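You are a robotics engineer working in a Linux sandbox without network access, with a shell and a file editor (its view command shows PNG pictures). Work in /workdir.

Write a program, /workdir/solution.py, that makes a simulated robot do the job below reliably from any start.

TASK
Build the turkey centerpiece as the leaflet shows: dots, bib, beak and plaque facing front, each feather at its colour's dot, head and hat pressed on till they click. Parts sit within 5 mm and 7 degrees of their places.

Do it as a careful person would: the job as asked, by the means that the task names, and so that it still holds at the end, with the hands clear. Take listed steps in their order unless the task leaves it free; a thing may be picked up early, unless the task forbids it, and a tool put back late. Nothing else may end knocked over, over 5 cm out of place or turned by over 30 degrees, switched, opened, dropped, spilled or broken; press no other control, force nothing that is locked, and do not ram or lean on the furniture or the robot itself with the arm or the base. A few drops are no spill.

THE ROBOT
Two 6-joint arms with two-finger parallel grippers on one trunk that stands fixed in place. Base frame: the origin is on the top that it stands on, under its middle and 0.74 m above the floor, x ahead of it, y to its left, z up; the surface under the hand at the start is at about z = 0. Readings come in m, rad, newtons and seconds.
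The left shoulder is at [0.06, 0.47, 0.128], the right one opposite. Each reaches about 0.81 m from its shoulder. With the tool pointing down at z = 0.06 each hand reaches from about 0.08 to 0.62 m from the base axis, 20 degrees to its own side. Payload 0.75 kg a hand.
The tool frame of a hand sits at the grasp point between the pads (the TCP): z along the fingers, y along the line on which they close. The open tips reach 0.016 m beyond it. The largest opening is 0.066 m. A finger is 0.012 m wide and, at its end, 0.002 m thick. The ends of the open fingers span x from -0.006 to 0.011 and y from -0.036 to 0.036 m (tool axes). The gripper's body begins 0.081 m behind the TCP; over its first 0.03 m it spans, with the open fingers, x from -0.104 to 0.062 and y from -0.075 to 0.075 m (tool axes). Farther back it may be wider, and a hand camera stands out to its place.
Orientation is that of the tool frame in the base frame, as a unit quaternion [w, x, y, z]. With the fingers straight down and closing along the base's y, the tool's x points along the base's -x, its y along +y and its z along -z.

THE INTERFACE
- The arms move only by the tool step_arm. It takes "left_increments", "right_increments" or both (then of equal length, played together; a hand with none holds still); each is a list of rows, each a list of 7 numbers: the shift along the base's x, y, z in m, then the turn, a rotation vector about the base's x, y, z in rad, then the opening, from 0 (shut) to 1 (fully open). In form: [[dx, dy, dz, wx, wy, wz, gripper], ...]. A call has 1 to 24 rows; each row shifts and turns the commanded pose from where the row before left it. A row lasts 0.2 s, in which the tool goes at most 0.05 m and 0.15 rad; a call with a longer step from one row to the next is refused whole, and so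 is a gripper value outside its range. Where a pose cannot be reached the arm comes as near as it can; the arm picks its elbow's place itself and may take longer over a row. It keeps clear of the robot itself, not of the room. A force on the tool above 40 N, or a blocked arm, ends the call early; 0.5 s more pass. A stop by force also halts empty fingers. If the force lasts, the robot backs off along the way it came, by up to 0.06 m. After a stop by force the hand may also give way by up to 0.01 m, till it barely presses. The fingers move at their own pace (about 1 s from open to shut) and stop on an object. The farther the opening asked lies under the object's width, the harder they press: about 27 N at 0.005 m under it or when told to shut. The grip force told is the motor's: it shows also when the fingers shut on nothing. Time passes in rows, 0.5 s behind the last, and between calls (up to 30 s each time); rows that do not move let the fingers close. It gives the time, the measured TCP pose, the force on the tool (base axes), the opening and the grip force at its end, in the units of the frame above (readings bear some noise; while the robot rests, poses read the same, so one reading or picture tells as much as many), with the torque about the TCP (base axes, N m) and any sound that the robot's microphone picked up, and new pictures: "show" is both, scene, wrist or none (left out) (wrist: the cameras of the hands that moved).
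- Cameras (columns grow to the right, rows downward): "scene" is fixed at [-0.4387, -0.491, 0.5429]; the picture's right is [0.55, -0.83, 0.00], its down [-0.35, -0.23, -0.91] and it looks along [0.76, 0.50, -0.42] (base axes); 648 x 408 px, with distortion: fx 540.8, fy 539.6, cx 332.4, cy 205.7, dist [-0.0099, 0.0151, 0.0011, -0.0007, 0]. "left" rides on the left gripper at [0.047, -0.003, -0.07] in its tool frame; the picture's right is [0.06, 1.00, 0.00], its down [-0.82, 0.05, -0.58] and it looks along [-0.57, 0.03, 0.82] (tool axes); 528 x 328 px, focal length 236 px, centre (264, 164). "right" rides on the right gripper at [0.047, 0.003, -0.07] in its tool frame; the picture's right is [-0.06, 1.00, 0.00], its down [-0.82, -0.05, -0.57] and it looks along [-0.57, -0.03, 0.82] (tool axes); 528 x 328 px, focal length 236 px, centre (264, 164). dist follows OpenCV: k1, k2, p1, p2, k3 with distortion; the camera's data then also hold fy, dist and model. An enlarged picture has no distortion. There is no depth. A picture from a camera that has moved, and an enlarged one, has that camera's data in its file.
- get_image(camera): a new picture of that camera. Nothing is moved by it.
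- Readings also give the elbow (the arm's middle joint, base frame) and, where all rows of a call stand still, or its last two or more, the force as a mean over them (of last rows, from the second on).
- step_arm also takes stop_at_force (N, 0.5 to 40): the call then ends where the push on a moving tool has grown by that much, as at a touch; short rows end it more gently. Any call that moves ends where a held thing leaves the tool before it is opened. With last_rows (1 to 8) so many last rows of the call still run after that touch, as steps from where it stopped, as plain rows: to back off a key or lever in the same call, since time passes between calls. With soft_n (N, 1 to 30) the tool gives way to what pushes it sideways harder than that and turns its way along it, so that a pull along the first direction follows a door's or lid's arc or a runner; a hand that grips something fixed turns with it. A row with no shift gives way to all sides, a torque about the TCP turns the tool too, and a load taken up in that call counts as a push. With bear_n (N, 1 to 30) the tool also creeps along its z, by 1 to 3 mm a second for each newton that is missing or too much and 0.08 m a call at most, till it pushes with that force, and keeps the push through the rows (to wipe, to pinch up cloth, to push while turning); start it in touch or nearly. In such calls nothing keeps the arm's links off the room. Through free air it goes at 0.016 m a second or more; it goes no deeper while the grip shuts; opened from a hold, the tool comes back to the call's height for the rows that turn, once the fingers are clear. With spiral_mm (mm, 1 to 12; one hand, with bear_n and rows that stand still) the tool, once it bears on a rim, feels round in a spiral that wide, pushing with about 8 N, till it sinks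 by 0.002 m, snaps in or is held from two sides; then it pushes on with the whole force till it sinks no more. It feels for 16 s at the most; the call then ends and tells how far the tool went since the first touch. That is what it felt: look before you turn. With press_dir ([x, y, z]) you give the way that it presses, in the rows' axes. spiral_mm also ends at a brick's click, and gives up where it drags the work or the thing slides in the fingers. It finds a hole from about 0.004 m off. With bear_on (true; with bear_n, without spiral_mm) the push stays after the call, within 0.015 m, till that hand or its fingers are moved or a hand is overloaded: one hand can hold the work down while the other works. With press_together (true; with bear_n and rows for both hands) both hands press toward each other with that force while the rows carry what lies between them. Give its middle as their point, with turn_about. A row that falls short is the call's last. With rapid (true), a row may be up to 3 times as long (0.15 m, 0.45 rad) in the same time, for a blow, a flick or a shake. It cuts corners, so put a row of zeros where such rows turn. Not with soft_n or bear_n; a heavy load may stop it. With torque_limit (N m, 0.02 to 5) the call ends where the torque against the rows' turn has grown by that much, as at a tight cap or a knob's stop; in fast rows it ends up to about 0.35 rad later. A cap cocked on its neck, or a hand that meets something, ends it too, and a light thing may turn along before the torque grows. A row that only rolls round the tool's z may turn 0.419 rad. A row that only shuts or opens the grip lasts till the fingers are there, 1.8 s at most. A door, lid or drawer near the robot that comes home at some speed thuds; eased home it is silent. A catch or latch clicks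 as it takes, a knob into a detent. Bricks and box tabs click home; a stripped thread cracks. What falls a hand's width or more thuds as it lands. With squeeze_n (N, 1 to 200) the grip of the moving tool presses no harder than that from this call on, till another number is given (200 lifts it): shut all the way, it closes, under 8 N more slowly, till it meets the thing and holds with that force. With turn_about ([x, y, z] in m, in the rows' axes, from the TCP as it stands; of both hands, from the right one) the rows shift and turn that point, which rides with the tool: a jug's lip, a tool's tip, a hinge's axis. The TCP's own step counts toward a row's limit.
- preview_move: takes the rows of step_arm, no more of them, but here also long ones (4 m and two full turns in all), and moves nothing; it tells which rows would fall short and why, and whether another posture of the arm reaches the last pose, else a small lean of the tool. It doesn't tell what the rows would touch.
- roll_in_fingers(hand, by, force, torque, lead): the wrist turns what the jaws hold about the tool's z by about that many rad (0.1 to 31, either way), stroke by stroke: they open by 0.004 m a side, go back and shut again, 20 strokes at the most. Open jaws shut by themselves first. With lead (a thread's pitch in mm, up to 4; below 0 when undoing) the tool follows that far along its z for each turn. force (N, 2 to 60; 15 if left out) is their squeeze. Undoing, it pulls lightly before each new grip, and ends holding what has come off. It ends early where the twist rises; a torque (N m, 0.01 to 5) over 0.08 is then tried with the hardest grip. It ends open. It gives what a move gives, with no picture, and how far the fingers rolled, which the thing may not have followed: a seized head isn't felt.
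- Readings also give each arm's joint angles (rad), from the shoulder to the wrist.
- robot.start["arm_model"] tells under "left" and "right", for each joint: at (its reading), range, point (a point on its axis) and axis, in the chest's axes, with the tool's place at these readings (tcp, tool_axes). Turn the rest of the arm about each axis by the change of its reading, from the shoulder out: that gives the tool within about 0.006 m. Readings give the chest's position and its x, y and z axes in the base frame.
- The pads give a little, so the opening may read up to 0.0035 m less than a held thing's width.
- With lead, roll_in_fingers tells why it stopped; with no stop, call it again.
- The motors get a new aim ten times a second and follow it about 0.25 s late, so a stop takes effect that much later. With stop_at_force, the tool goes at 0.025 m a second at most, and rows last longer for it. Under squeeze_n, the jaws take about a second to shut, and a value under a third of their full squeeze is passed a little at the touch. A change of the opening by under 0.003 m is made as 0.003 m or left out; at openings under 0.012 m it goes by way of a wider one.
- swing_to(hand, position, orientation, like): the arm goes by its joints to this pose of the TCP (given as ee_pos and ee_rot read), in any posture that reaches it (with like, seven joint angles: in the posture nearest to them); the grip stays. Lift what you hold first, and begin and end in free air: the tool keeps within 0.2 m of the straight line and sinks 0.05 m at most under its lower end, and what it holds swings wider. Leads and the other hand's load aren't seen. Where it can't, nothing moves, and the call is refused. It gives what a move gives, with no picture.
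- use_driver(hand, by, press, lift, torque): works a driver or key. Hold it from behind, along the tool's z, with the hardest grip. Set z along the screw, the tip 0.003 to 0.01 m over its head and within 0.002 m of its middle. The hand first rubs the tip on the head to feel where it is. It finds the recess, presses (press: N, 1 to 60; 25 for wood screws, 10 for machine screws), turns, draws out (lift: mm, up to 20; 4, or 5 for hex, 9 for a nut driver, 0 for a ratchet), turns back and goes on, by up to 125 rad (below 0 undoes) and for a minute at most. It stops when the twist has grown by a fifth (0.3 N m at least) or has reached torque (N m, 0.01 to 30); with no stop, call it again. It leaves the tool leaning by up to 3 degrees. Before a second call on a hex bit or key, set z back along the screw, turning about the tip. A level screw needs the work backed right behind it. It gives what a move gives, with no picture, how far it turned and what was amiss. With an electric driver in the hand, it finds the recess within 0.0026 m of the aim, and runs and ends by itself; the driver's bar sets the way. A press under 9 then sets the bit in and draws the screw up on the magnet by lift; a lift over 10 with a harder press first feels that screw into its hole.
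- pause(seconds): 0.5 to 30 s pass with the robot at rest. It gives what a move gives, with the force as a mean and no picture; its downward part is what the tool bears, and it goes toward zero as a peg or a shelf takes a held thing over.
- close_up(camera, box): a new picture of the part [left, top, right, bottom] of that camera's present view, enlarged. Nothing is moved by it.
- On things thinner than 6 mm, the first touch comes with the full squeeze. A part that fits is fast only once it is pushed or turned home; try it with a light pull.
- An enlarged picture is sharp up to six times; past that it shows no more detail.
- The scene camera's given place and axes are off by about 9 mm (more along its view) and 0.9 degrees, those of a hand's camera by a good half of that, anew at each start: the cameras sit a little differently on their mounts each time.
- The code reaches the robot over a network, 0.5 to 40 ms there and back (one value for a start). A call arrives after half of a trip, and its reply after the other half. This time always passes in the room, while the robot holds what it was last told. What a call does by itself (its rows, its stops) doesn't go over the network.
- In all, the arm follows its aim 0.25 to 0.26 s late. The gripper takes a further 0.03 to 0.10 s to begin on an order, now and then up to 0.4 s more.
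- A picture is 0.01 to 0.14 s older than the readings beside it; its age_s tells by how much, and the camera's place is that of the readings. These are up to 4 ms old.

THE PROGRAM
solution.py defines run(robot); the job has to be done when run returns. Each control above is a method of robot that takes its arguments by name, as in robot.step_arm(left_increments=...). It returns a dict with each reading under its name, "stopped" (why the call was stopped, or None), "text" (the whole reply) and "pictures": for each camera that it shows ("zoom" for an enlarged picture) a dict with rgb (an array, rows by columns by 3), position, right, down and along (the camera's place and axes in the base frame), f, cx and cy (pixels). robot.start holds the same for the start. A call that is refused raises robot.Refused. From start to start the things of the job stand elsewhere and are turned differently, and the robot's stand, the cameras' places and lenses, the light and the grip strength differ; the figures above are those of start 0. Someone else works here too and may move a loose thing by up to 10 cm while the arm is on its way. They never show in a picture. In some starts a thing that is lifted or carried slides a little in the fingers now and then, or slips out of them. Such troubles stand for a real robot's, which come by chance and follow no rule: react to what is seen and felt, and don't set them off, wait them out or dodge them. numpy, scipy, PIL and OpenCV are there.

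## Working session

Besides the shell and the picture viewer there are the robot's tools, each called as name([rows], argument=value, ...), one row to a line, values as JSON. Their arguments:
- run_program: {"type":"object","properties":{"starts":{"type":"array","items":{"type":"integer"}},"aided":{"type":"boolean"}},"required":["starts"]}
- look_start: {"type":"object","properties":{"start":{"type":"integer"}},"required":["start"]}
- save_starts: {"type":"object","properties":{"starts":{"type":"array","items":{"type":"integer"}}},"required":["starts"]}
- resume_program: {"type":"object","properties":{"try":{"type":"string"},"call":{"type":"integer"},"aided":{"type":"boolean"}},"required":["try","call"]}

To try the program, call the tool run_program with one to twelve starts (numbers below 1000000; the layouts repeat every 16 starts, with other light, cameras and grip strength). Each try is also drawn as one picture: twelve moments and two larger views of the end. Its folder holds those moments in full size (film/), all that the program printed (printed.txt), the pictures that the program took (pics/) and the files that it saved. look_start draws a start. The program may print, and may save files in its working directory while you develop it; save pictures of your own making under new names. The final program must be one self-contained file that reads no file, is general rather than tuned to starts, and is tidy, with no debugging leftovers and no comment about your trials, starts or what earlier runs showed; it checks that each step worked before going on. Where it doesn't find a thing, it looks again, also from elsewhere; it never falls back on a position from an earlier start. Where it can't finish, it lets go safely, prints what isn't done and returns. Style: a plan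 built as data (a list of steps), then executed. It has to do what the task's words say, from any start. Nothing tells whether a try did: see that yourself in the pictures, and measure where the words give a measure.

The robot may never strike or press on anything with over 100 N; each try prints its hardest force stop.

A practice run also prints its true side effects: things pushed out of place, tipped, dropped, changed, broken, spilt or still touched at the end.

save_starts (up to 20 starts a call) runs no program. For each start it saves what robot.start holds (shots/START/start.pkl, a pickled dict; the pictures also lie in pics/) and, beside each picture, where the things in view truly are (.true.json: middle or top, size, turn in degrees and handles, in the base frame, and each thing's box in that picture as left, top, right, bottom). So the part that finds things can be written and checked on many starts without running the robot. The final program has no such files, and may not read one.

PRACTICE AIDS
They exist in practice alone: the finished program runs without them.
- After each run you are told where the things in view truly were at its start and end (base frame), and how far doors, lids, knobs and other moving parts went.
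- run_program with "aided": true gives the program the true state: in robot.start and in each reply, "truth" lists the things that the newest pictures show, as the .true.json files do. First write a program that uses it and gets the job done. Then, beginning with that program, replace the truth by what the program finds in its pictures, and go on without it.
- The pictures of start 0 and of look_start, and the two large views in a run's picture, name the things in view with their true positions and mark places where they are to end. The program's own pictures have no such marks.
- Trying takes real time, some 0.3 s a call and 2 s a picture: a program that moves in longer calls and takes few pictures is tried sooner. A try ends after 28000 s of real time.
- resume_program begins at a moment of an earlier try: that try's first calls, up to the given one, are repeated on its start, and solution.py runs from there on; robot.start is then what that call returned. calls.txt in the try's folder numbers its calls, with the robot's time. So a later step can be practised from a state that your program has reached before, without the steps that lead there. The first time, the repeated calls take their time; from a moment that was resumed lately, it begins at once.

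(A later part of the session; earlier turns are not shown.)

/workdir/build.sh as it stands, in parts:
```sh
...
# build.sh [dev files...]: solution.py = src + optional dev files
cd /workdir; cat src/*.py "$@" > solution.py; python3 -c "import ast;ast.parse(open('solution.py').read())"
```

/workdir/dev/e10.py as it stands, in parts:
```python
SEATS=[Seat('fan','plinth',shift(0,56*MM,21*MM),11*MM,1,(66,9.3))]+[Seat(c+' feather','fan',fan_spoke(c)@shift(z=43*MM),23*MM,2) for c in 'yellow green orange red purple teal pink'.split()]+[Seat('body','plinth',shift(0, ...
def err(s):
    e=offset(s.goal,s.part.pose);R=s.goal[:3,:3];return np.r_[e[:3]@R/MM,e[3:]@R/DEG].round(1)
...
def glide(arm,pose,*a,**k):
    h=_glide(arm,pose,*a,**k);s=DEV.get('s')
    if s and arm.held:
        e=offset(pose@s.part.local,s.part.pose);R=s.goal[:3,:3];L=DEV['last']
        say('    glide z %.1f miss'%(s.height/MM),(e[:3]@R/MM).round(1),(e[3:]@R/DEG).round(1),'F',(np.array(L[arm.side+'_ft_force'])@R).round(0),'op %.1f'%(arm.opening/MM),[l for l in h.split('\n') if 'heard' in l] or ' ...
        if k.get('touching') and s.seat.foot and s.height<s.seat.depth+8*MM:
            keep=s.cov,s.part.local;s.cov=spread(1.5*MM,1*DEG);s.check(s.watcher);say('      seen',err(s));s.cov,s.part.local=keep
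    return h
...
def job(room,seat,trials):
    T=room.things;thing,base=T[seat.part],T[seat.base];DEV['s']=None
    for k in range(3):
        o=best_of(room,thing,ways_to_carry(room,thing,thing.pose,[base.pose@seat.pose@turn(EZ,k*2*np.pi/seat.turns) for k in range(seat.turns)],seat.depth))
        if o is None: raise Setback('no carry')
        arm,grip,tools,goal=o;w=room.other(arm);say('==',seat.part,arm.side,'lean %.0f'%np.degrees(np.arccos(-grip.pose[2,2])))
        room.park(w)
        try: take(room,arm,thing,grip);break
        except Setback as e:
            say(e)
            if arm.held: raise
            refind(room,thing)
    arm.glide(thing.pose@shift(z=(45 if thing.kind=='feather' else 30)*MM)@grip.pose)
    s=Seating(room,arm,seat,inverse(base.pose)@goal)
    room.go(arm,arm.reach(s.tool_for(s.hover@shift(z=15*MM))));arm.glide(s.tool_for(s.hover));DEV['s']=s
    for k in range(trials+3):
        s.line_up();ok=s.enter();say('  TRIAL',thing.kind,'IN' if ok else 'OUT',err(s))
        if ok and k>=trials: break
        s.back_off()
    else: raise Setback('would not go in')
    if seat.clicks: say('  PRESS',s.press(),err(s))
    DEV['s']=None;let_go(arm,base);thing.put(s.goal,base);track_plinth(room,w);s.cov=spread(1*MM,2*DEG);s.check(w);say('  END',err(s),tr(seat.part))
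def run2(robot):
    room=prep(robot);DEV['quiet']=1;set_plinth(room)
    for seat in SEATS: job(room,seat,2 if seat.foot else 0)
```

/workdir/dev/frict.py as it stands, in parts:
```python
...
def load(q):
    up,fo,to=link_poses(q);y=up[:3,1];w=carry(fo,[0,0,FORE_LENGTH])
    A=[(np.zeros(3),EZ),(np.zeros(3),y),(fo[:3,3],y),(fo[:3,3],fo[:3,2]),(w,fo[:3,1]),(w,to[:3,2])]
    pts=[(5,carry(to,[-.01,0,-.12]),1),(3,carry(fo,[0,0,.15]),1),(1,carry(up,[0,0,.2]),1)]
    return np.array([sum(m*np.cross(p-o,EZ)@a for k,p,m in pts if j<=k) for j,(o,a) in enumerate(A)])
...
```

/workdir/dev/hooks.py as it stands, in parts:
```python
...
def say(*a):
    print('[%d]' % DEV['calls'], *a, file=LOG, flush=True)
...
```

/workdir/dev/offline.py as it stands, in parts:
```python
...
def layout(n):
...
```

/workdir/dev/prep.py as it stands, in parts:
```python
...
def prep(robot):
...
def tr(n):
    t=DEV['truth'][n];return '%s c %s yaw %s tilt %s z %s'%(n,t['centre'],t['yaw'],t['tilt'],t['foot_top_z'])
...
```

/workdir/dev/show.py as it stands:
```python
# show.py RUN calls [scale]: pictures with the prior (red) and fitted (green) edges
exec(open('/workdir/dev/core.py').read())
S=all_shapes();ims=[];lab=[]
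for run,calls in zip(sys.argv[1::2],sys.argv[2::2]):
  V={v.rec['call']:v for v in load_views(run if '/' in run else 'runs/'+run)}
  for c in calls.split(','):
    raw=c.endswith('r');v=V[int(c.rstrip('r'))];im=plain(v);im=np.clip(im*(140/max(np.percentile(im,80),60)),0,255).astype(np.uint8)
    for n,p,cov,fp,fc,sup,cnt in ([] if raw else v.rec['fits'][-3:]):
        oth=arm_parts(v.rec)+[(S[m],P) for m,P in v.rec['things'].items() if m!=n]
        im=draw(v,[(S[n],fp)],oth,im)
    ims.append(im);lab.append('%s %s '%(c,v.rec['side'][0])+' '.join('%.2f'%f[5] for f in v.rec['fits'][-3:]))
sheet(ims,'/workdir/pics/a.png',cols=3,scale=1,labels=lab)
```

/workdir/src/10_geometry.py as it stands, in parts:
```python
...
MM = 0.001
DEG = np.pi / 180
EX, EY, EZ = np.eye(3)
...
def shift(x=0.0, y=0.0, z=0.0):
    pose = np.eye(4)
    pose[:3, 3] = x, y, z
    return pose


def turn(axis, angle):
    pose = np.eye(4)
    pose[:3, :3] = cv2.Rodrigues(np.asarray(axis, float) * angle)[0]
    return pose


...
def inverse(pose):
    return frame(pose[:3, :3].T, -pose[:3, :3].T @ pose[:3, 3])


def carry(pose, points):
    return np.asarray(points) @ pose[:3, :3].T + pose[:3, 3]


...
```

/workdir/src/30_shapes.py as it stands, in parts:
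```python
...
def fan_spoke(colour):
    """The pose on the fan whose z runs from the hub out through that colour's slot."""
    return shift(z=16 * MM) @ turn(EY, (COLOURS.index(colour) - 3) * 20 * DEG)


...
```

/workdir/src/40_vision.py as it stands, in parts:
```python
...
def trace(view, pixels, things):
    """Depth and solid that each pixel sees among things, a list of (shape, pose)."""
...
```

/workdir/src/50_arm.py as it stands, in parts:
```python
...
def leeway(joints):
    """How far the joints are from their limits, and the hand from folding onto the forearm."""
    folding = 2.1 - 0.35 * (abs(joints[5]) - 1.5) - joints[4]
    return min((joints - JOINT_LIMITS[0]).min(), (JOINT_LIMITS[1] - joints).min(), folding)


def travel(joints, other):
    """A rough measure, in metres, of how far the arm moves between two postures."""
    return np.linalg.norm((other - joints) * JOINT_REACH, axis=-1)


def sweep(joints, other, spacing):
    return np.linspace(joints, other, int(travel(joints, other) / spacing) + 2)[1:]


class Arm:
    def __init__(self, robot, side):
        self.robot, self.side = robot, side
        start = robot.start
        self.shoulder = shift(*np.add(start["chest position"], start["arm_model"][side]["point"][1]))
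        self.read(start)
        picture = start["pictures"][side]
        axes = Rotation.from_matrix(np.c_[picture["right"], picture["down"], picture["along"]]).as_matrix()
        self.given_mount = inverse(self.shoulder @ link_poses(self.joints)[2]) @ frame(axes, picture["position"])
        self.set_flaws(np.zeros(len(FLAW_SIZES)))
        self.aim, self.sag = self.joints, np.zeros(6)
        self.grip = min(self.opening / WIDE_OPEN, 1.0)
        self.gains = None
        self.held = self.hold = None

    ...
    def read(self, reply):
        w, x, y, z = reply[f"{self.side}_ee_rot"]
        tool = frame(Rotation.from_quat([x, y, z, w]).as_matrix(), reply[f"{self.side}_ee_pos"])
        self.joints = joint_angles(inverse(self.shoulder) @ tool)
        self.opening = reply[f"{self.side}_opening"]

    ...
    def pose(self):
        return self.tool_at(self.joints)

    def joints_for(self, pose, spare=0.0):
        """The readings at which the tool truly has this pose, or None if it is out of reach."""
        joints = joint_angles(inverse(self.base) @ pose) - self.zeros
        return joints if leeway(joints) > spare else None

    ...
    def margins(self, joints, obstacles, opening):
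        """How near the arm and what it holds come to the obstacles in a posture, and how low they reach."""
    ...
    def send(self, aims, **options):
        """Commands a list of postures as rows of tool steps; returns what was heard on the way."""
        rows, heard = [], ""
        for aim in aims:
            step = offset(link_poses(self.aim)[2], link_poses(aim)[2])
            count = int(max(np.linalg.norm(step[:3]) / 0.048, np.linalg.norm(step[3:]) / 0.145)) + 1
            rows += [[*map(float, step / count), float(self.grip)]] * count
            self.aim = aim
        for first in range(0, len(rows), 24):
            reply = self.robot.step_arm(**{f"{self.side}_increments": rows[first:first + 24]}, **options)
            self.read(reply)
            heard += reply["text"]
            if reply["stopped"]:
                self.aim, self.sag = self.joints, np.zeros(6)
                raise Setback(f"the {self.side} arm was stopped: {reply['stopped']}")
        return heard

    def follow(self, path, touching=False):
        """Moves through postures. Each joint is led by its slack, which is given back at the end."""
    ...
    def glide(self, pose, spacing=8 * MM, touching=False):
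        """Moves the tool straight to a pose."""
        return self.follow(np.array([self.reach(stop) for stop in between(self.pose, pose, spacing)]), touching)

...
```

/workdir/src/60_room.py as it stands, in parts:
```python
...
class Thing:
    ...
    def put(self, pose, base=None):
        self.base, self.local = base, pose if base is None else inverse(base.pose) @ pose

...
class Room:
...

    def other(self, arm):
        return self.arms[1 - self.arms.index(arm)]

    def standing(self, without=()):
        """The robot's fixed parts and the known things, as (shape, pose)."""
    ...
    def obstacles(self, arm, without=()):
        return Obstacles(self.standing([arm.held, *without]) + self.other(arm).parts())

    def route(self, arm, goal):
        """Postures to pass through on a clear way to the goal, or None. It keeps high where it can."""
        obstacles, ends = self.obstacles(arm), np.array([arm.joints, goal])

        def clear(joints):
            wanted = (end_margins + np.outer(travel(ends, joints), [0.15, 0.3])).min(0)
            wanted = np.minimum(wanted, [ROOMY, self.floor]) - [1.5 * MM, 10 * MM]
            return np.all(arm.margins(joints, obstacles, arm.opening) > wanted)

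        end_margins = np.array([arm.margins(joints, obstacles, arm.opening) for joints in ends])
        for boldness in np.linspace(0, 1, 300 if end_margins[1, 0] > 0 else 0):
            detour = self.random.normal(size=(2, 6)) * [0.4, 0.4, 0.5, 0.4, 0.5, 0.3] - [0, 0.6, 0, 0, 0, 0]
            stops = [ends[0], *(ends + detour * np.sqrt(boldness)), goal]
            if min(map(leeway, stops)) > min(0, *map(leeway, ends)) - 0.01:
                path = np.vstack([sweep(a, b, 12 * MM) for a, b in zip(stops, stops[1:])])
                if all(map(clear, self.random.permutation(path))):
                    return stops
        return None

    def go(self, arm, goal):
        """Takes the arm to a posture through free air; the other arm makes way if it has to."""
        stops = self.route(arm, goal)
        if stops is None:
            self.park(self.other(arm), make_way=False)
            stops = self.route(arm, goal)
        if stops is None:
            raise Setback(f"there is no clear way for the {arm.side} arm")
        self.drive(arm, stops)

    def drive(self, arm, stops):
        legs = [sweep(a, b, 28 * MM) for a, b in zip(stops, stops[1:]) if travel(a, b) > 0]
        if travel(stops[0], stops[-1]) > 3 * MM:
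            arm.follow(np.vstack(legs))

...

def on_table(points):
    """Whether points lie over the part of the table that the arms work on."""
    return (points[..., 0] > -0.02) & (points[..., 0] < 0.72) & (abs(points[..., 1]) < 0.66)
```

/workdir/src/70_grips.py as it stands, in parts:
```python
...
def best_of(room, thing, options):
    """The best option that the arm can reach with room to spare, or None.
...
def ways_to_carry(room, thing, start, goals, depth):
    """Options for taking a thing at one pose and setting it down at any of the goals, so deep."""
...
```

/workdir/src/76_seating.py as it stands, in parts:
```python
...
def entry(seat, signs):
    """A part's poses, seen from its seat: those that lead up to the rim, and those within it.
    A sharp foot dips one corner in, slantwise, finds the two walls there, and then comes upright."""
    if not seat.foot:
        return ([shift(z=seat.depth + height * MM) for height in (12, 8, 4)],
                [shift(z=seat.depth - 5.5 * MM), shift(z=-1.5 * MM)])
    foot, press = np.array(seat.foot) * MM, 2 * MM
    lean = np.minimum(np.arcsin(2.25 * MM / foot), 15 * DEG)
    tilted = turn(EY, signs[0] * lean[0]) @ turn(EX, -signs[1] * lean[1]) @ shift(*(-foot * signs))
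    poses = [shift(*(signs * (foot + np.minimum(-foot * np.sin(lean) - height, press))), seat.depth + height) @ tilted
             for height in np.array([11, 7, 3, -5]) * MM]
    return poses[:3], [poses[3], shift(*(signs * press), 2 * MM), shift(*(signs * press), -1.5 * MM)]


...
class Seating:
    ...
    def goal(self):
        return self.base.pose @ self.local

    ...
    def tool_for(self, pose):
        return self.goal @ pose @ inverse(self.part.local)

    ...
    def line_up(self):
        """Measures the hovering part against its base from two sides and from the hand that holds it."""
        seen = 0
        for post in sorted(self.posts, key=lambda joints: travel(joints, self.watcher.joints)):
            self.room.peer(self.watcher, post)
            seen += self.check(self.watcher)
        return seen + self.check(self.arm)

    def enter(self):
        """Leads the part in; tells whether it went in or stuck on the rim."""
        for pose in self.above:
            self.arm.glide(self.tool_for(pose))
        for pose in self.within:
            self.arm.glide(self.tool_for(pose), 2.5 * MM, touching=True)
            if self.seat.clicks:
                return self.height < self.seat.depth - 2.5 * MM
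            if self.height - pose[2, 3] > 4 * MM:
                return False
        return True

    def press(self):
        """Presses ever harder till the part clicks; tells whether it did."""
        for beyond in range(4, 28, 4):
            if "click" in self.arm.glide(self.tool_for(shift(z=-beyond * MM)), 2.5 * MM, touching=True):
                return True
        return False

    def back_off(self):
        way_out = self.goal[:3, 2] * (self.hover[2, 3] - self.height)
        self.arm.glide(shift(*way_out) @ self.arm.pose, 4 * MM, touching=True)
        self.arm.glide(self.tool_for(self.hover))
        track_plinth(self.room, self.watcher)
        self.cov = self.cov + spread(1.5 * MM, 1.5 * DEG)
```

View /workdir/runs/017_start8/film.png

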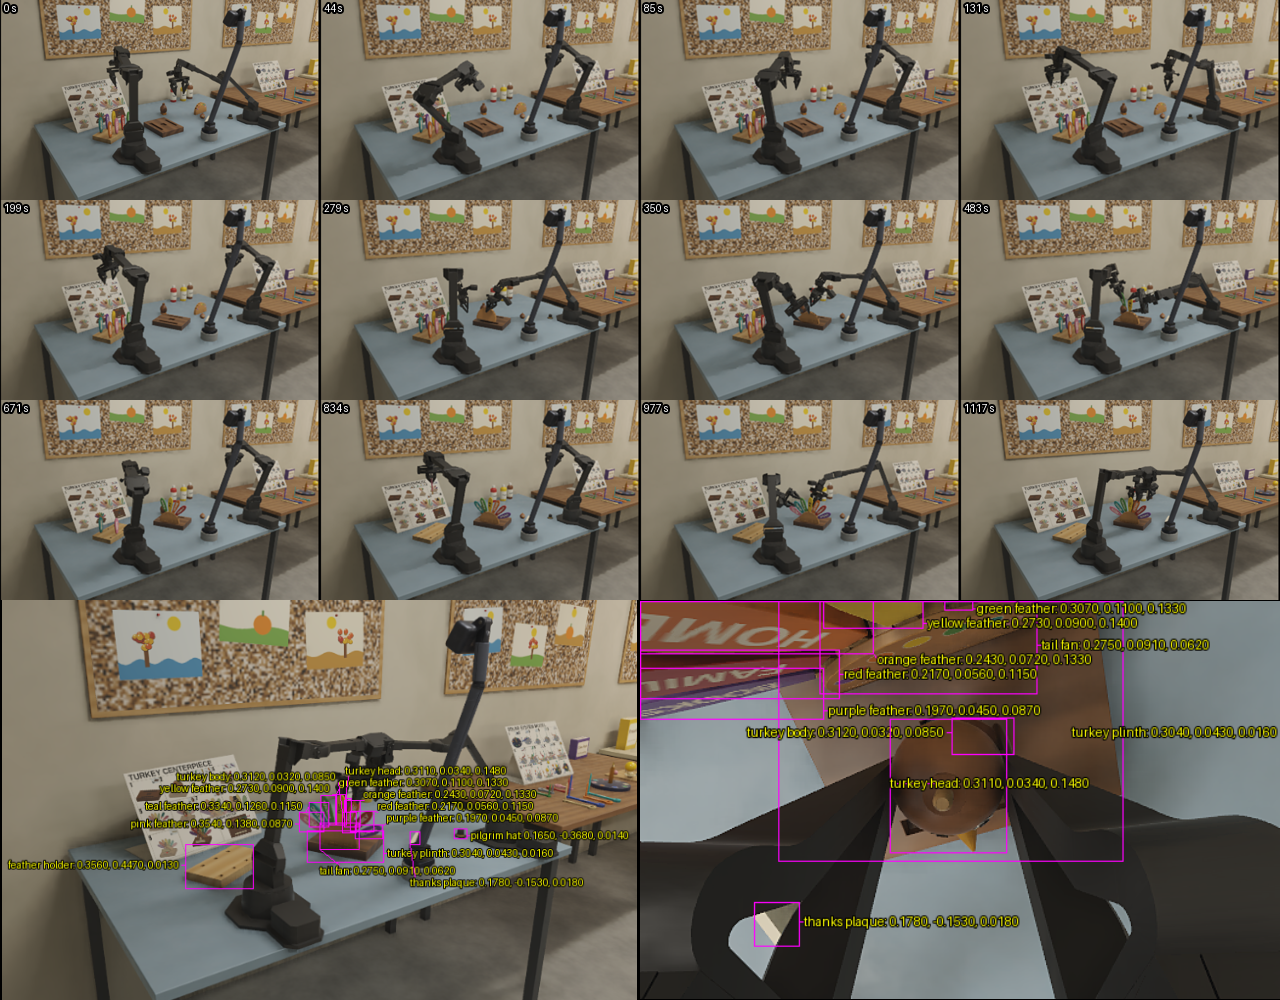

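```bash
cd /workdir && sed -n '/== head/,$p' runs/017_start8/dev.txt | head -24 | cut -c1-110; grep -A7 "^\[13[4-9]\]\|^\[14[01]\]" runs/017_start8/dev.txt | grep "glide\|seen" | sed -n 1,8p | cut -c1-100; python3 - <<'E'
import pickle
L,_=pickle.load(open('runs/017_start8/log.pkl','rb'))
for i in range(509,520):
    n,a,r=L[i-1];print(i,n,[(t['name'][7:],t['foot_top_z'],t['tilt']) for t in r.get('truth',[]) if t['name'] in('turkey head','turkey body')])
E
```

```text
[486] == head right lean 20
[505]   cmp l [4.68 3.23 1.75] [-0.58 -0.23 -0.31] sd [1.01 0.57 0.81]
[508]   cmp l [0.42 0.04 0.5 ] [0.17 0.01 0.05] sd [0.23 0.19 0.17]
[509]   cmp r failed
[510]     glide z 15.5 miss [0.2 2.3 0.5] [ 0.3 -0.2 -0.1] F [9. 6. 2.] op 35.7 
[511]     glide z 11.4 miss [ 0.2 -0.7  0.4] [ 0.1 -0.  -0.2] F [7. 4. 3.] op 35.7 
[512]     glide z 7.9 miss [1.9 0.6 6.4] [ 0.6 -0.5 -0. ] F [7. 4. 6.] op 35.7 
[512]   TRIAL head OUT [ 1.9  0.6  7.9  0.6 -0.5 -0. ]
[513]     glide z 17.0 miss [-0.6 -0.1 -2. ] [ 0.1 -0.1  0.1] F [ 5.  2. -0.] op 35.7 
[514]     glide z 19.3 miss [-2.  -1.8  0.3] [-0.1  0.4  0.5] F [-8. -4. -3.] op 35.7 
[517]   cmp l [-4.67  3.65 -7.29] [ 0.89 -2.14 -0.17] sd [0.84 0.51 0.67]
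[520]   cmp l failed
[521]   cmp r [ 2.32 -1.2  -1.73] [ 1.06  0.69 -0.78] sd [0.46 0.32 0.46]
[522]     glide z 14.7 miss [-1.3  0.  -0.3] [-0.  -0.2 -0.1] F [-5. -1. -3.] op 35.7 
[523]     glide z 10.5 miss [-0.   0.2 -0.5] [-0.1  0.2 -0.1] F [-6. -3. -3.] op 35.7 
[524]     glide z 9.6 miss [2.1 2.2 8.1] [ 0.7 -0.9  0.1] F [5. 3. 4.] op 35.7 
[524]   TRIAL head OUT [ 2.1  2.2  9.6  0.7 -0.9  0.1]
[525]     glide z 19.3 miss [ 0.3 -0.3  0.3] [-0.1 -0.1  0.2] F [-1. -1. -1.] op 35.7 
[526]     glide z 19.4 miss [ 0.4 -0.1  0.4] [ 0.1 -0.2  0.1] F [-1. -0. -0.] op 35.7 
[529]   cmp l failed
[532]   cmp l failed
[533]   cmp r [-0.84  1.6   2.64] [1.43 0.49 0.31] sd [0.65 0.7  1.21]
[534]     glide z 13.4 miss [ 1.8 -2.2 -1.6] [-0.   0.1 -0.3] F [6. 2. 0.] op 35.7 
[535]     glide z 11.9 miss [0.9 1.  0.9] [ 0.3 -0.2 -0.1] F [10.  5.  2.] op 35.7 
[137]     glide z 22.4 miss [-1.4  1.2 -0.1] [ 0.  -0.2  0.3] F [ 4.  3. -0.] op 17.8 
[138]     glide z 18.8 miss [-2.4 -0.4  0.3] [-0.2  0.2  0.1] F [-6. -5. -3.] op 17.8 
[139]     glide z 12.6 miss [1.5 2.  2.1] [ 0.4 -0.  -0. ] F [-1.  0. -3.] op 17.8 
[140]       seen [-0.3  0.5 12.7 14.3 -2.1  0.6]
[141]     glide z 6.2 miss [0.5 0.2 4.2] [ 0.2  0.  -0.1] F [-3. -2. -2.] op 17.8 
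[142]       seen [-0.2 -0.7  6.3  0.3  0.   1.2]
[143]     glide z 26.4 miss [-0.5 -0.8 -0.1] [-0.1 -0.1 -0. ] F [9. 8. 1.] op 17.8 
[144]     glide z 27.8 miss [1.1 0.5 1.3] [ 0.  -0.1 -0.1] F [ 8.  7. -0.] op 17.8 
509 close_up [('body', [0.021, 0.112], 0), ('head', [0.122, 0.165], 0)]
510 step_arm [('body', [0.021, 0.112], 0), ('head', [0.117, 0.16], 0)]
511 step_arm [('body', [0.021, 0.112], 0), ('head', [0.113, 0.156], 0)]
512 step_arm [('body', [0.021, 0.112], 1), ('head', [0.107, 0.154], 4)]
513 step_arm [('body', [0.03, 0.121], 0), ('head', [0.117, 0.163], 4)]
514 step_arm [('body', [0.032, 0.124], 1), ('head', [0.12, 0.165], 3)]
515 close_up [('body', [0.032, 0.124], 1), ('head', [0.12, 0.165], 3)]
516 step_arm [('body', [0.032, 0.124], 1), ('head', [0.12, 0.165], 3)]
517 close_up [('body', [0.032, 0.124], 1), ('head', [0.12, 0.165], 3)]
518 step_arm [('body', [0.033, 0.125], 1), ('head', [0.12, 0.166], 3)]
519 step_arm [('body', [0.033, 0.125], 1), ('head', [0.121, 0.166], 3)]
```

```bash
cd /workdir && python3 dev/show.py 017_start8 505,508,509,505r,508r,517r
```

```text
(no output)
```

View /workdir/pics/a.png

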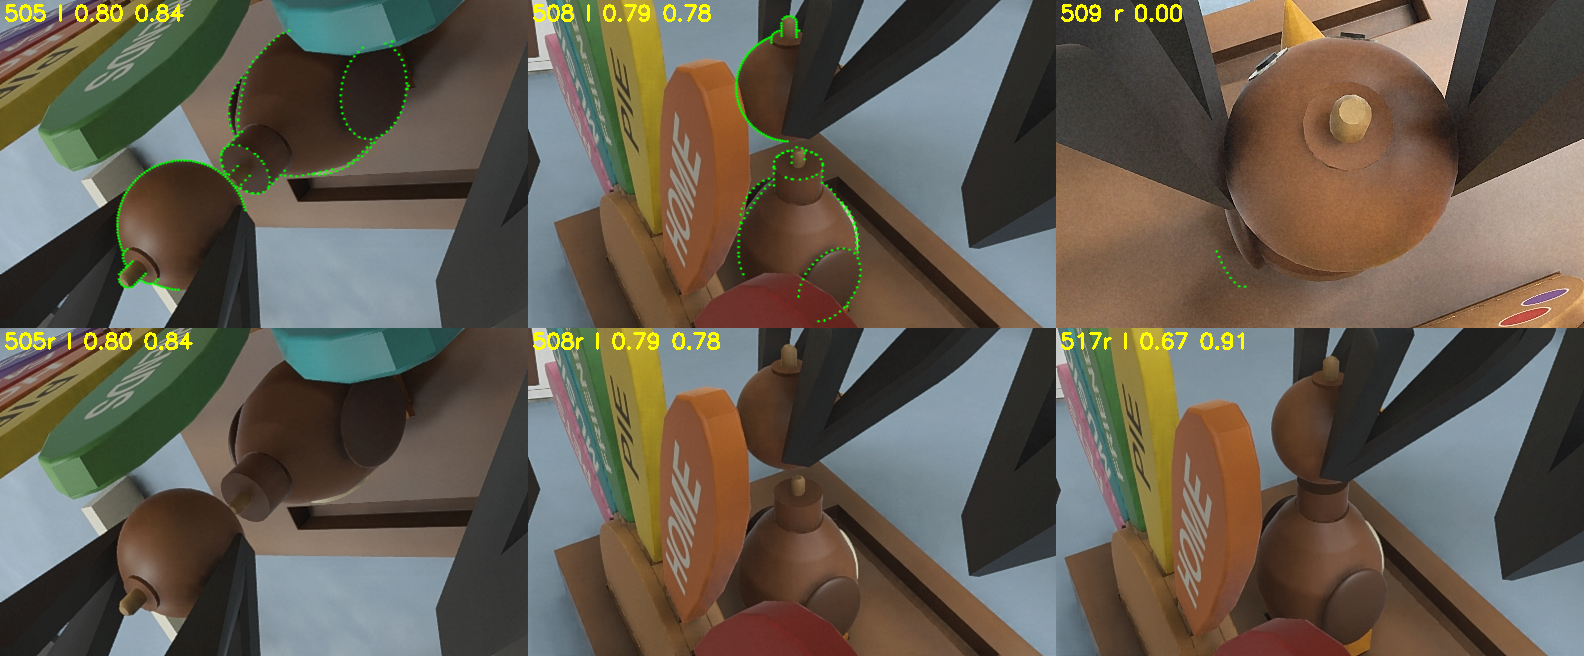

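```bash
cd /workdir && python3 - <<'E'
exec(open('dev/core.py').read())
V=pickle.load(open('runs/017_start8/views.pkl','rb'))
for v in V:
    if v['call'] in(505,508,517):
        (n,p,c,fp,fc,*_),(n2,p2,c2,fp2,fc2,*_)=v['fits'];r=inverse(fp)@fp2
        print(v['call'],'prior',(inverse(p)@v['things']['head'])[:3,3]/MM,'fit',r[:3,3]/MM,Rotation.from_matrix(r[:3,:3]).as_rotvec()/DEG,'cam',carry(inverse(fp),v['camera'][:3,3])/MM,'body',fp[:3,3]/MM,np.sqrt(np.diag(fc))[:3]/MM,np.sqrt(np.diag(fc2))[:3]/MM)
        print([(t['name'],t['centre'],t['foot_top_z'],t['size']) for t in v['truth'] if t['name'] in('turkey head','turkey body')])
E
```

```text
505 prior [-2.87 -0.61 99.05] fit [  2.91   3.21 101.67] [-0.8   0.43 -0.57] cam [167.24  91.   228.03] body [304.93  41.32  19.97] [0.26 0.44 0.36] [0.28 0.33 0.29]
[('turkey body', [0.305, 0.042, 0.066], [0.021, 0.112], [0.056, 0.05, 0.091]), ('turkey head', [0.307, 0.041, 0.142], [0.121, 0.164], [0.038, 0.048, 0.043])]
508 prior [  1.8    2.61 100.8 ] fit [ -0.     3.52 103.09] [-0.62  0.42 -0.21] cam [-157.39   96.24  224.96] body [307.43  42.43  20.7 ] [0.55 0.18 0.4 ] [0.74 0.22 0.46]
[('turkey body', [0.305, 0.042, 0.066], [0.021, 0.112], [0.056, 0.05, 0.091]), ('turkey head', [0.308, 0.041, 0.144], [0.122, 0.165], [0.038, 0.048, 0.043])]
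517 prior [ -2.8    0.27 103.32] fit [-8.27  4.43 96.41] [ 0.7  -1.91  0.08] cam [-161.7    98.73  219.29] body [310.17  39.52  27.38] [0.54 0.2  0.46] [0.67 0.19 0.52]
[('turkey body', [0.304, 0.039, 0.078], [0.032, 0.124], [0.056, 0.05, 0.091]), ('turkey head', [0.306, 0.034, 0.142], [0.12, 0.165], [0.038, 0.048, 0.043])]
```

```bash
cd /workdir && cat > dev/trace.py <<'E'
import pickle,sys,numpy as np
np.set_printoptions(precision=1,suppress=True)
run,side,name,a0,a1=sys.argv[1:6]
L,_=pickle.load(open(f'runs/{run}/log.pkl','rb'))
for i in range(int(a0),int(a1)+1):
    n,a,r=L[i-1]
    t=[t for t in r.get('truth',[]) or [] if name in t['name']]
    if 't' in r: print(i,n[:4],[k[0] for k in a if 'incr' in k],np.array(r[side+'_ee_pos'])*1000,r['t'],'op',r[side+'_opening'],t and (t[0]['centre'],t[0]['foot_top_z'],t[0]['tilt']))
E
python3 dev/trace.py 017_start8 right head 498 512
```

```text
498 step ['r'] [ 269.5 -186.4   54.6] 1039.8 op 0.0357 ([0.267, -0.192, 0.051], [0.03, 0.073], 0)
499 step ['r'] [304.2 -49.7 193.3] 1046.1 op 0.0357 ([0.302, -0.052, 0.19], [0.155, 0.226], 40)
500 step ['r'] [306.2  30.1 244. ] 1051.5 op 0.0357 ([0.307, 0.03, 0.245], [0.214, 0.275], 22)
501 step ['r'] [308.2  40.2 157.4] 1054.5 op 0.0357 ([0.31, 0.041, 0.158], [0.137, 0.18], 1)
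502 step ['r'] [305.3  39.6 139.5] 1056.1 op 0.0357 ([0.307, 0.04, 0.141], [0.119, 0.162], 1)
503 step ['l'] [305.5  40.  140.9] 1061.4 op 0.0357 ([0.307, 0.041, 0.142], [0.12, 0.164], 1)
504 step ['l'] [305.5  40.1 141. ] 1062.1 op 0.0357 ([0.307, 0.041, 0.142], [0.121, 0.164], 1)
506 step ['l'] [305.8  40.7 141.9] 1067.7 op 0.0357 ([0.308, 0.041, 0.143], [0.121, 0.165], 0)
507 step ['l'] [305.9  40.8 142.4] 1071.8 op 0.0357 ([0.308, 0.041, 0.144], [0.122, 0.165], 0)
510 step ['r'] [303.6  37.9 137.4] 1073.3 op 0.0357 ([0.306, 0.038, 0.139], [0.117, 0.16], 0)
511 step ['r'] [305.1  35.4 133.4] 1074.6 op 0.0357 ([0.307, 0.036, 0.135], [0.113, 0.156], 0)
512 step ['r'] [305.8  37.2 129.7] 1076.6 op 0.0357 ([0.308, 0.037, 0.131], [0.107, 0.154], 4)
```

```bash
cd /workdir
cat dev/offline.py | cut -c1-250; cat dev/c3.py | cut -c1-250; tail -3 runs/017_start0/dev.txt
```

```text
exec(open('/workdir/dev/core.py').read())
class R0:
    def __init__(s,n): s.start=pickle.load(open(f'/workdir/shots/{n}/start.pkl','rb'))
def layout(n):
    room=Room(R0(n));T={}
    for f in glob.glob(f'/workdir/shots/{n}/pics/*.true.json'):
        for t in json.load(open(f))['things']: T[NAMES.get(t['name'],t['name'])]=t
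    for k,t in T.items():
        if k in room.things:
            P=shift(*t['centre'][:2],t['foot_top_z'][0])@turn(EZ,t['yaw']*DEG)
            room.things[k].put(P@shift(y=5*MM) if k=='head' else P)
    room.floor=TALLEST_PART
    return room
JOBS=[('fan','plinth',shift(0,56*MM,18*MM),14*MM,1)]+[(c+' feather','fan',fan_spoke(c)@shift(z=46*MM),20*MM,2) for c in 'yellow green orange red purple teal pink'.split()]+[('body','plinth',shift(0,-2*MM,20*MM),12*MM,1),('head','body',shift(z=84*MM),
exec(open('dev/offline.py').read())
def variants(goal,sym): return [goal@turn(EZ,k*2*np.pi/sym) for k in range(sym)]
def sim(room,P,verbose=False):
    T=room.things;keep={n:(t.base,t.local) for n,t in T.items()};out=[]
    try:
        T['plinth'].put(P)
        for n,b,seat,d,sym in JOBS:
            goal=T[b].pose@seat
            o=best_of(room,T[n],ways_to_carry(room,T[n],T[n].pose,variants(goal,sym),d)) if T[n].known else None
            if o is None:
                if 'feather' in n: return None
                o2=best_of(room,T[n],[(a,g,[goal@shift(z=d+.03)@g.pose,*way_in(goal@g.pose)]) for a in room.arms for g in GRIPS[T[n].kind]])
                if o2 is None: return None
                out.append(n[:4]+(':RE' if T[n].known else ':??'))
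            else: out.append('%s:%s%d'%(n[:4],o[0].side[0],np.degrees(np.arccos(-o[1].pose[2,2]))+.1))
            T[n].put(goal,T[b])
        return out
    finally:
        for n,t in T.items(): t.base,t.local=keep[n]
for n in range(16):
    room=layout(n);T=room.things;t0=time.time()
    if not T['holder'].known: T['holder'].put(T['purple feather'].pose@shift(0,-.045,-.006))
    ob=Obstacles(room.standing([T['plinth']]));sk=T['plinth'].shape.skin;sk=sk[sk[:,2]>.02]
    C=[(np.hypot(x-.31,y-.05)+abs(da)*.002,shift(x,y)@turn(EZ,np.arctan2(y-.47,x-.06)+(90+da)*DEG)) for x in np.arange(.22,.4,.01) for y in np.arange(-.1,.12,.01) for da in (-10,-5,0,5)]
    k=0
    for c,P in sorted(C,key=lambda e:e[0]):
        if ob.gap(carry(P,sk))<.018: continue
        k+=1;r=sim(room,P)
        if r or k>30: break
    print(n,k,P[:2,3],int(heading(P)/DEG-90),r and ' '.join(r),'%.1f'%(time.time()-t0),flush=True)
[302] == purple feather left lean 30
[315] SETBACK there is no clear way for the left arm
[315] cpu 24 s, wall 472 s
```

```bash
cd /workdir && cat > dev/c5.py <<'E'
exec(open('dev/offline.py').read())
room=layout(0);T=room.things
V=pickle.load(open('runs/017_start0/views.pkl','rb'))[-1];M=pickle.load(open('runs/017_start0/moves.pkl','rb'))
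for n,p in V['things'].items(): T[n].put(p)
L,R=room.arms
for a in room.arms: a.joints=[m for m in M if m['side']==a.side][-1]['q']
print([(m['call'],m['side'][0],m['held']) for m in M[-8:]])
th=T['purple feather'];seat=fan_spoke('purple')@shift(z=.043)
o=best_of(room,th,ways_to_carry(room,th,th.pose,[T['fan'].pose@seat@turn(EZ,k*np.pi) for k in range(2)],.023));arm,grip,tools,goal=o
L.held=th;th.put(L.pose@inverse(grip.pose),L);L.opening=.007;ob=room.obstacles(L)
g=L.joints_for(goal@shift(z=.05)@grip.pose,-.1);print(L.joints,g,leeway(L.joints),leeway(g),L.margins(L.joints,ob,.007),L.margins(g,ob,.007))
for q in sweep(L.joints,g,.04): print(np.array(L.margins(q,ob,.007))/MM,end=' ')
for k in range(5): t=time.time();print(room.route(L,g) is not None,'%.1f'%(time.time()-t))
E
python3 dev/c5.py
```

```text
[(304, 'r', None), (306, 'l', None), (308, 'l', None), (310, 'l', None), (311, 'l', None), (312, 'l', None), (314, 'l', 'feather'), (315, 'r', None)]
[ 0.05  0.49  1.36 -0.52  1.54  1.96] [-1.59  0.79  0.91  0.44  1.72  1.02] 0.40184325671254295 0.41248612290920805 (np.float64(0.027706084311213974), np.float64(0.053706084311213986)) (np.float64(0.012906757654736978), np.float64(0.08033480372005602))
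[24.12 50.12] [20.73 46.73] [17.8 43.8] [15.36 41.36] [13.41 39.41] [11.95 37.95] [10.97 36.97] [12.01 36.48] [20.61 36.48] [29.34 36.95] [20.48 37.89] [ 9.57 39.29] [-2.58 41.13] [-3.66 43.41] [-3.53 46.11] [-6.08 49.22] [-9.24 52.72] [-6.65 56.49] [-8.97 60.62] [-9.26 65.08] [-8.82 69.87] [ 1.91 74.96] [12.91 80.33] True 0.5
True 0.8
True 0.1
True 1.2
True 0.8
```

```bash
cd /workdir && python3 - <<'E'
s=open('src/50_arm.py').read()
s=s.replace("""        self.robot, self.side = robot, side
        start = robot.start""","""        self.robot, self.side, self.partner = robot, side, None
        start = robot.start""")
s=s.replace("""            self.read(reply)
            heard +=""","""            self.read(reply)
            self.partner.read(reply)
            heard +=""")
open('src/50_arm.py','w').write(s)
s=open('src/60_room.py').read()
s=s.replace("""        shapes = {"plinth\"""","""        self.arms[0].partner, self.arms[1].partner = self.arms[::-1]
        shapes = {"plinth\"""")
s=s.replace("""    def other(self, arm):
        return self.arms[1 - self.arms.index(arm)]

""","")
a=s.index("        end_margins = np.array(");b=s.index("    def go(self")
s=s[:a]+'''        def free(joints, other):
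            return all(map(clear, self.random.permutation(sweep(joints, other, 10 * MM))))

        end_margins = np.array([arm.margins(joints, obstacles, arm.opening) for joints in ends])
        trees, stop = ([[ends[0]]], [[goal]]), ends[0]
        for count in range(3000 if end_margins[1, 0] > 0 else 0):
            mine, theirs = trees[count % 2], trees[1 - count % 2]
            way = mine[int(len(mine) * self.random.random() ** 0.5)]
            if count:
                stride = self.random.normal(size=6) * [0.4, 0.4, 0.5, 0.4, 0.5, 0.3] - [0, 0.5, 0, 0, 0, 0]
                stop = way[-1] + stride * self.random.uniform(0.2, 1) ** 2
                if leeway(stop) < min(0.02, leeway(way[-1])) or not free(way[-1], stop):
                    continue
                mine.append(way + [stop])
            nearest = min(theirs, key=lambda other: travel(other[-1], stop))
            if free(stop, nearest[-1]):
                return shortened((mine[-1] + nearest[::-1])[::-1 if count % 2 else 1], free)
        return None

'''+s[b:]
s=s.replace("""        legs = [sweep(a, b, 28 * MM) for a, b in zip(stops, stops[1:]) if travel(a, b) > 0]
        if travel(stops[0], stops[-1]) > 3 * MM:
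            arm.follow(np.vstack(legs))""","""        legs = [[*sweep(a, b, 28 * MM), b] for a, b in zip(stops, stops[1:])]
        if travel(stops[0], stops[-1]) > 3 * MM:
            arm.follow(np.vstack(legs)[:-1])""")
s=s.replace('''def on_table(points):''','''def shortened(stops, free):
    """The way without those stops that can be passed by."""
    kept, at = [stops[0]], 0
    while at < len(stops) - 1:
        at = next((far for far in range(len(stops) - 1, at + 1, -1) if free(stops[at], stops[far])), at + 1)
        kept.append(stops[at])
    return kept


def on_table(points):''')
open('src/60_room.py','w').write(s)
import re,glob
for f in glob.glob('src/*.py')+['dev/prep.py','dev/e10.py']:
    s=open(f).read();t=re.sub(r"(?:self\.room|room|self)\.other\((\w+)\)",r"\1.partner",s)
    if t!=s: open(f,'w').write(t)
s=open('src/76_seating.py').read()
s=s.replace("""        return ([shift(z=seat.depth + height * MM) for height in (12, 8, 4)],
                [shift(z=seat.depth - 5.5 * MM), shift(z=-1.5 * MM)])
    foot, press = np.array(seat.foot) * MM, 2 * MM""","""        return [shift(z=seat.depth + height * MM) for height in (12, 8, 4)], [shift(z=seat.depth - 7 * MM)]
    foot, press = np.array(seat.foot) * MM, 1.3 * MM""")
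s=s.replace("for height in np.array([11, 7, 3, -5]) * MM]\n    return poses[:3], [poses[3], shift(*(signs * press), 2 * MM), shift(*(signs * press), -1.5 * MM)]","for height in np.array([11, 7, 3, -5.5]) * MM]\n    return poses[:3], [poses[3], shift(*(signs * press), 1 * MM)]")
a=s.index("    def enter(self)");b=s.index("    def back_off")
s=s[:a]+'''    def enter(self):
        """Leads the part past the rim; tells whether it got there."""
        for pose in self.above:
            self.arm.glide(self.tool_for(pose))
        for pose in self.within:
            self.arm.glide(self.tool_for(pose), 2.5 * MM, touching=True)
        return self.height < self.seat.depth - (1.5 if self.seat.clicks else 3) * MM

    def push_home(self):
        """Pushes ever harder till the part is down, or has clicked; tells whether it is."""
        for beyond in range(6, 40, 4) if self.seat.clicks else (2, 5, 8):
            aside = (inverse(self.goal) @ self.part.pose)[:2, 3]
            heard = self.arm.glide(self.tool_for(shift(*aside, -beyond * MM)), 2.5 * MM, touching=True)
            if "click" in heard if self.seat.clicks else self.height < 2 * MM:
                return True
        return False

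'''+s[b:]
open('src/76_seating.py','w').write(s)
s=open('dev/e10.py').read()
s=s.replace("s.line_up();ok=s.enter();say(","s.line_up();ok=s.enter();ok and say('  PUSH',s.push_home());say(")
s=s.replace("    if seat.clicks: say('  PRESS',s.press(),err(s))\n","")
s=s.replace("if k.get('touching') and s.seat.foot and","if k.get('touching') and s.seat.clicks and")
s=s.replace("say('      seen',err(s))","say('      seen',err(s),tr(s.part.name),tr(s.base.name)[-25:])")
s=s.replace("for seat in SEATS: job(room,seat,2 if seat.foot else 0)","for seat in SEATS[8:]: job(room,seat,3 if seat.foot else 0)")
open('dev/e10.py','w').write(s)
E
python3 dev/c5.py | tail -5; ./build.sh dev/hooks.py dev/prep.py dev/e10.py && timeout 550 python3 dev/fake.py 0; tail -1 /tmp/fake/dev.txt | cut -c1-150
```

```text
[24.12 50.12] [20.73 46.73] [17.8 43.8] [15.36 41.36] [13.41 39.41] [11.95 37.95] [10.97 36.97] [12.01 36.48] [20.61 36.48] [29.34 36.95] [20.48 37.89] [ 9.57 39.29] [-2.58 41.13] [-3.66 43.41] [-3.53 46.11] [-6.08 49.22] [-9.24 52.72] [-6.65 56.49] [-8.97 60.62] [-9.26 65.08] [-8.82 69.87] [ 1.91 74.96] [12.91 80.33] True 0.4
True 0.5
True 0.7
True 4.3
True 1.1
[325] cpu 11 s, wall 11 s
```

run_program(starts=[0,8,5,14], aided=true)

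```text
start 0: the program ran to its end; ended at 449 s after 213 calls; force stops 0; side effects: tk head is still touched; picture: runs/018_start0/film.png
truly, at the start (base frame, m): turkey plinth middle [0.206, 0.073, 0.016], turned 35.0 degrees; tail fan middle [0.428, -0.274, 0.041], turned -85.0 degrees; purple feather middle [0.451, 0.388, 0.066], turned -106.0 degrees; red feather middle [0.356, 0.384, 0.066], turned -106.0 degrees; orange feather middle [0.391, 0.503, 0.066], turned -106.0 degrees; yellow feather middle [0.434, 0.329, 0.066], turned -106.0 degrees; green feather middle [0.339, 0.324, 0.066], turned -106.0 degrees; teal feather middle [0.469, 0.448, 0.066], turned -106.0 degrees; pink feather middle [0.373, 0.443, 0.066], turned -106.0 degrees; turkey body middle [0.488, -0.025, 0.045], turned -89.0 degrees; thanks plaque middle [0.203, -0.305, 0.018], turned 108.0 degrees; turkey head middle [0.321, -0.241, 0.021], turned -143.0 degrees; pilgrim hat middle [0.455, -0.403, 0.014], turned 169.0 degrees; feather holder middle [0.408, 0.401, 0.013], turned -106.0 degrees; turkey leaflet middle [0.682, 0.276, 0.133], turned -99.0 degrees
truly, at the end (base frame, m): turkey plinth middle [0.302, 0.054, 0.016], turned 31.0 degrees; tail fan middle [0.428, -0.274, 0.041], turned -85.0 degrees; purple feather middle [0.451, 0.388, 0.066], turned -106.0 degrees; red feather middle [0.356, 0.384, 0.066], turned -106.0 degrees; orange feather middle [0.391, 0.503, 0.066], turned -106.0 degrees; yellow feather middle [0.434, 0.329, 0.066], turned -106.0 degrees; green feather middle [0.339, 0.324, 0.066], turned -106.0 degrees; teal feather middle [0.469, 0.448, 0.066], turned -106.0 degrees; pink feather middle [0.373, 0.443, 0.066],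 turned -106.0 degrees; turkey body middle [0.306, 0.046, 0.078], turned 33.0 degrees; thanks plaque middle [0.203, -0.305, 0.018], turned 108.0 degrees; turkey head middle [0.305, 0.045, 0.141], turned 18.0 degrees; pilgrim hat middle [0.455, -0.403, 0.014], turned 169.0 degrees; feather holder middle [0.408, 0.401, 0.013], turned -106.0 degrees; turkey leaflet middle [0.682, 0.276, 0.133], turned -99.0 degrees
SETBACK would not go in

start 8: the program ran to its end; ended at 738 s after 350 calls; force stops 0; side effects: none; picture: runs/018_start8/film.png
truly, at the start (base frame, m): turkey plinth middle [0.262, 0.149, 0.016], turned 2.0 degrees; tail fan middle [0.365, -0.26, 0.041], turned -80.0 degrees; purple feather middle [0.396, 0.469, 0.066], turned -61.0 degrees; red feather middle [0.332, 0.398, 0.066], turned -61.0 degrees; orange feather middle [0.272, 0.507, 0.066], turned -61.0 degrees; yellow feather middle [0.425, 0.414, 0.066], turned -61.0 degrees; green feather middle [0.362, 0.344, 0.066], turned -61.0 degrees; teal feather middle [0.366, 0.523, 0.066], turned -61.0 degrees; pink feather middle [0.302, 0.452, 0.066], turned -61.0 degrees; turkey body middle [0.49, -0.011, 0.045], turned -4.0 degrees; thanks plaque middle [0.178, -0.153, 0.018], turned -54.0 degrees; turkey head middle [0.267, -0.194, 0.021], turned -114.0 degrees; pilgrim hat middle [0.165, -0.368, 0.014], turned -115.0 degrees; feather holder middle [0.356, 0.447, 0.013], turned -61.0 degrees; turkey leaflet middle [0.626, 0.44, 0.133], turned -78.0 degrees
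truly, at the end (base frame, m): turkey plinth middle [0.313, 0.061, 0.016], turned 30.0 degrees; tail fan middle [0.365, -0.26, 0.041], turned -80.0 degrees; purple feather middle [0.396, 0.469, 0.066], turned -61.0 degrees; red feather middle [0.332, 0.398, 0.066], turned -61.0 degrees; orange feather middle [0.272, 0.507, 0.066], turned -61.0 degrees; yellow feather middle [0.425, 0.414, 0.066], turned -61.0 degrees; green feather middle [0.362, 0.344, 0.066], turned -61.0 degrees; teal feather middle [0.366, 0.523, 0.066], turned -61.0 degrees; pink feather middle [0.302, 0.452, 0.066], turned -61.0 degrees; turkey body middle [0.314, 0.059, 0.066], turned 30.0 degrees; thanks plaque middle [0.343, 0.009, 0.039], turned 30.0 degrees; turkey head middle [0.538, 0.285, 0.015], turned -153.0 degrees; pilgrim hat middle [0.404, 0.166, 0.014], turned 92.0 degrees; feather holder middle [0.356, 0.447, 0.013], turned -61.0 degrees; turkey leaflet middle [0.626, 0.44, 0.133], turned -78.0 degrees

start 5: the program ran to its end; ended at 614 s after 268 calls; force stops 0; side effects: tk hat is still touched; picture: runs/018_start5/film.png
truly, at the start (base frame, m): turkey plinth middle [0.275, 0.09, 0.016], turned 163.0 degrees; tail fan middle [0.472, -0.252, 0.041], turned -112.0 degrees; purple feather middle [0.374, 0.336, 0.066], turned -99.0 degrees; red feather middle [0.281, 0.32, 0.066], turned -99.0 degrees; orange feather middle [0.3, 0.442, 0.066], turned -99.0 degrees; yellow feather middle [0.365, 0.275, 0.066], turned -99.0 degrees; green feather middle [0.271, 0.258, 0.066], turned -99.0 degrees; teal feather middle [0.384, 0.397, 0.066], turned -99.0 degrees; pink feather middle [0.291, 0.381, 0.066], turned -99.0 degrees; turkey body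 middle [0.101, -0.091, 0.045], turned 137.0 degrees; thanks plaque middle [0.279, -0.153, 0.018], turned -86.0 degrees; turkey head middle [0.336, -0.214, 0.021], turned -87.0 degrees; pilgrim hat middle [0.435, -0.417, 0.014], turned 27.0 degrees; feather holder middle [0.33, 0.343, 0.013], turned -99.0 degrees; turkey leaflet middle [0.664, 0.428, 0.133], turned -93.0 degrees
truly, at the end (base frame, m): turkey plinth middle [0.315, 0.058, 0.016], turned 37.0 degrees; tail fan middle [0.472, -0.252, 0.041], turned -112.0 degrees; purple feather middle [0.374, 0.336, 0.066], turned -99.0 degrees; red feather middle [0.281, 0.32, 0.066], turned -99.0 degrees; orange feather middle [0.3, 0.442, 0.066], turned -99.0 degrees; yellow feather middle [0.365, 0.275, 0.066], turned -99.0 degrees; green feather middle [0.271, 0.258, 0.066], turned -99.0 degrees; teal feather middle [0.384, 0.397, 0.066], turned -99.0 degrees; pink feather middle [0.291, 0.381, 0.066], turned -99.0 degrees; turkey body middle [0.317, 0.062, 0.07], turned 37.0 degrees; thanks plaque middle [0.279, -0.153, 0.018], turned -86.0 degrees; turkey head middle [0.324, 0.072, 0.131], turned 39.0 degrees; pilgrim hat middle [0.314, 0.062, 0.169], turned -175.0 degrees; feather holder middle [0.33, 0.343, 0.013], turned -99.0 degrees; turkey leaflet middle [0.664, 0.428, 0.133], turned -93.0 degrees
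SETBACK the right arm cannot reach that far

start 14: the program ran to its end; ended at 503 s after 228 calls; force stops 0; side effects: tk head is still touched; picture: runs/018_start14/film.png
truly, at the start (base frame, m): turkey plinth middle [0.242, 0.034, 0.016], turned 35.0 degrees; tail fan middle [0.469, -0.286, 0.041], turned -80.0 degrees; purple feather middle [0.423, 0.352, 0.066], turned -82.0 degrees; red feather middle [0.338, 0.309, 0.066], turned -82.0 degrees; orange feather middle [0.321, 0.432, 0.066], turned -82.0 degrees; yellow feather middle [0.432, 0.291, 0.066], turned -82.0 degrees; green feather middle [0.347, 0.248, 0.066], turned -82.0 degrees; teal feather middle [0.414, 0.414, 0.066], turned -82.0 degrees; pink feather middle [0.33, 0.37, 0.066], turned -82.0 degrees; turkey body middle [0.465, 0.097, 0.045], turned 55.0 degrees; thanks plaque middle [0.253, -0.287, 0.018], turned -117.0 degrees; turkey head middle [0.347, -0.186, 0.021], turned -80.0 degrees; pilgrim hat middle [0.407, -0.357, 0.014], turned -84.0 degrees; feather holder middle [0.379, 0.346, 0.013], turned -82.0 degrees; turkey leaflet middle [0.682, 0.333, 0.133], turned -84.0 degrees
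truly, at the end (base frame, m): turkey plinth middle [0.303, 0.038, 0.016], turned 30.0 degrees; tail fan middle [0.469, -0.286, 0.041], turned -80.0 degrees; purple feather middle [0.423, 0.352, 0.066], turned -82.0 degrees; red feather middle [0.338, 0.309, 0.066], turned -82.0 degrees; orange feather middle [0.321, 0.432, 0.066], turned -82.0 degrees; yellow feather middle [0.432, 0.291, 0.066], turned -82.0 degrees; green feather middle [0.347, 0.248, 0.066], turned -82.0 degrees; teal feather middle [0.414, 0.414, 0.066], turned -82.0 degrees; pink feather middle [0.33, 0.37, 0.066], turned -82.0 degrees; turkey body middle [0.304, 0.036, 0.066], turned 30.0 degrees; thanks plaque middle [0.253, -0.287, 0.018], turned -117.0 degrees; turkey head middle [0.311, 0.027, 0.144], turned 31.0 degrees; pilgrim hat middle [0.407, -0.357, 0.014], turned -84.0 degrees; feather holder middle [0.379, 0.346, 0.013], turned -82.0 degrees
SETBACK would not go in
```

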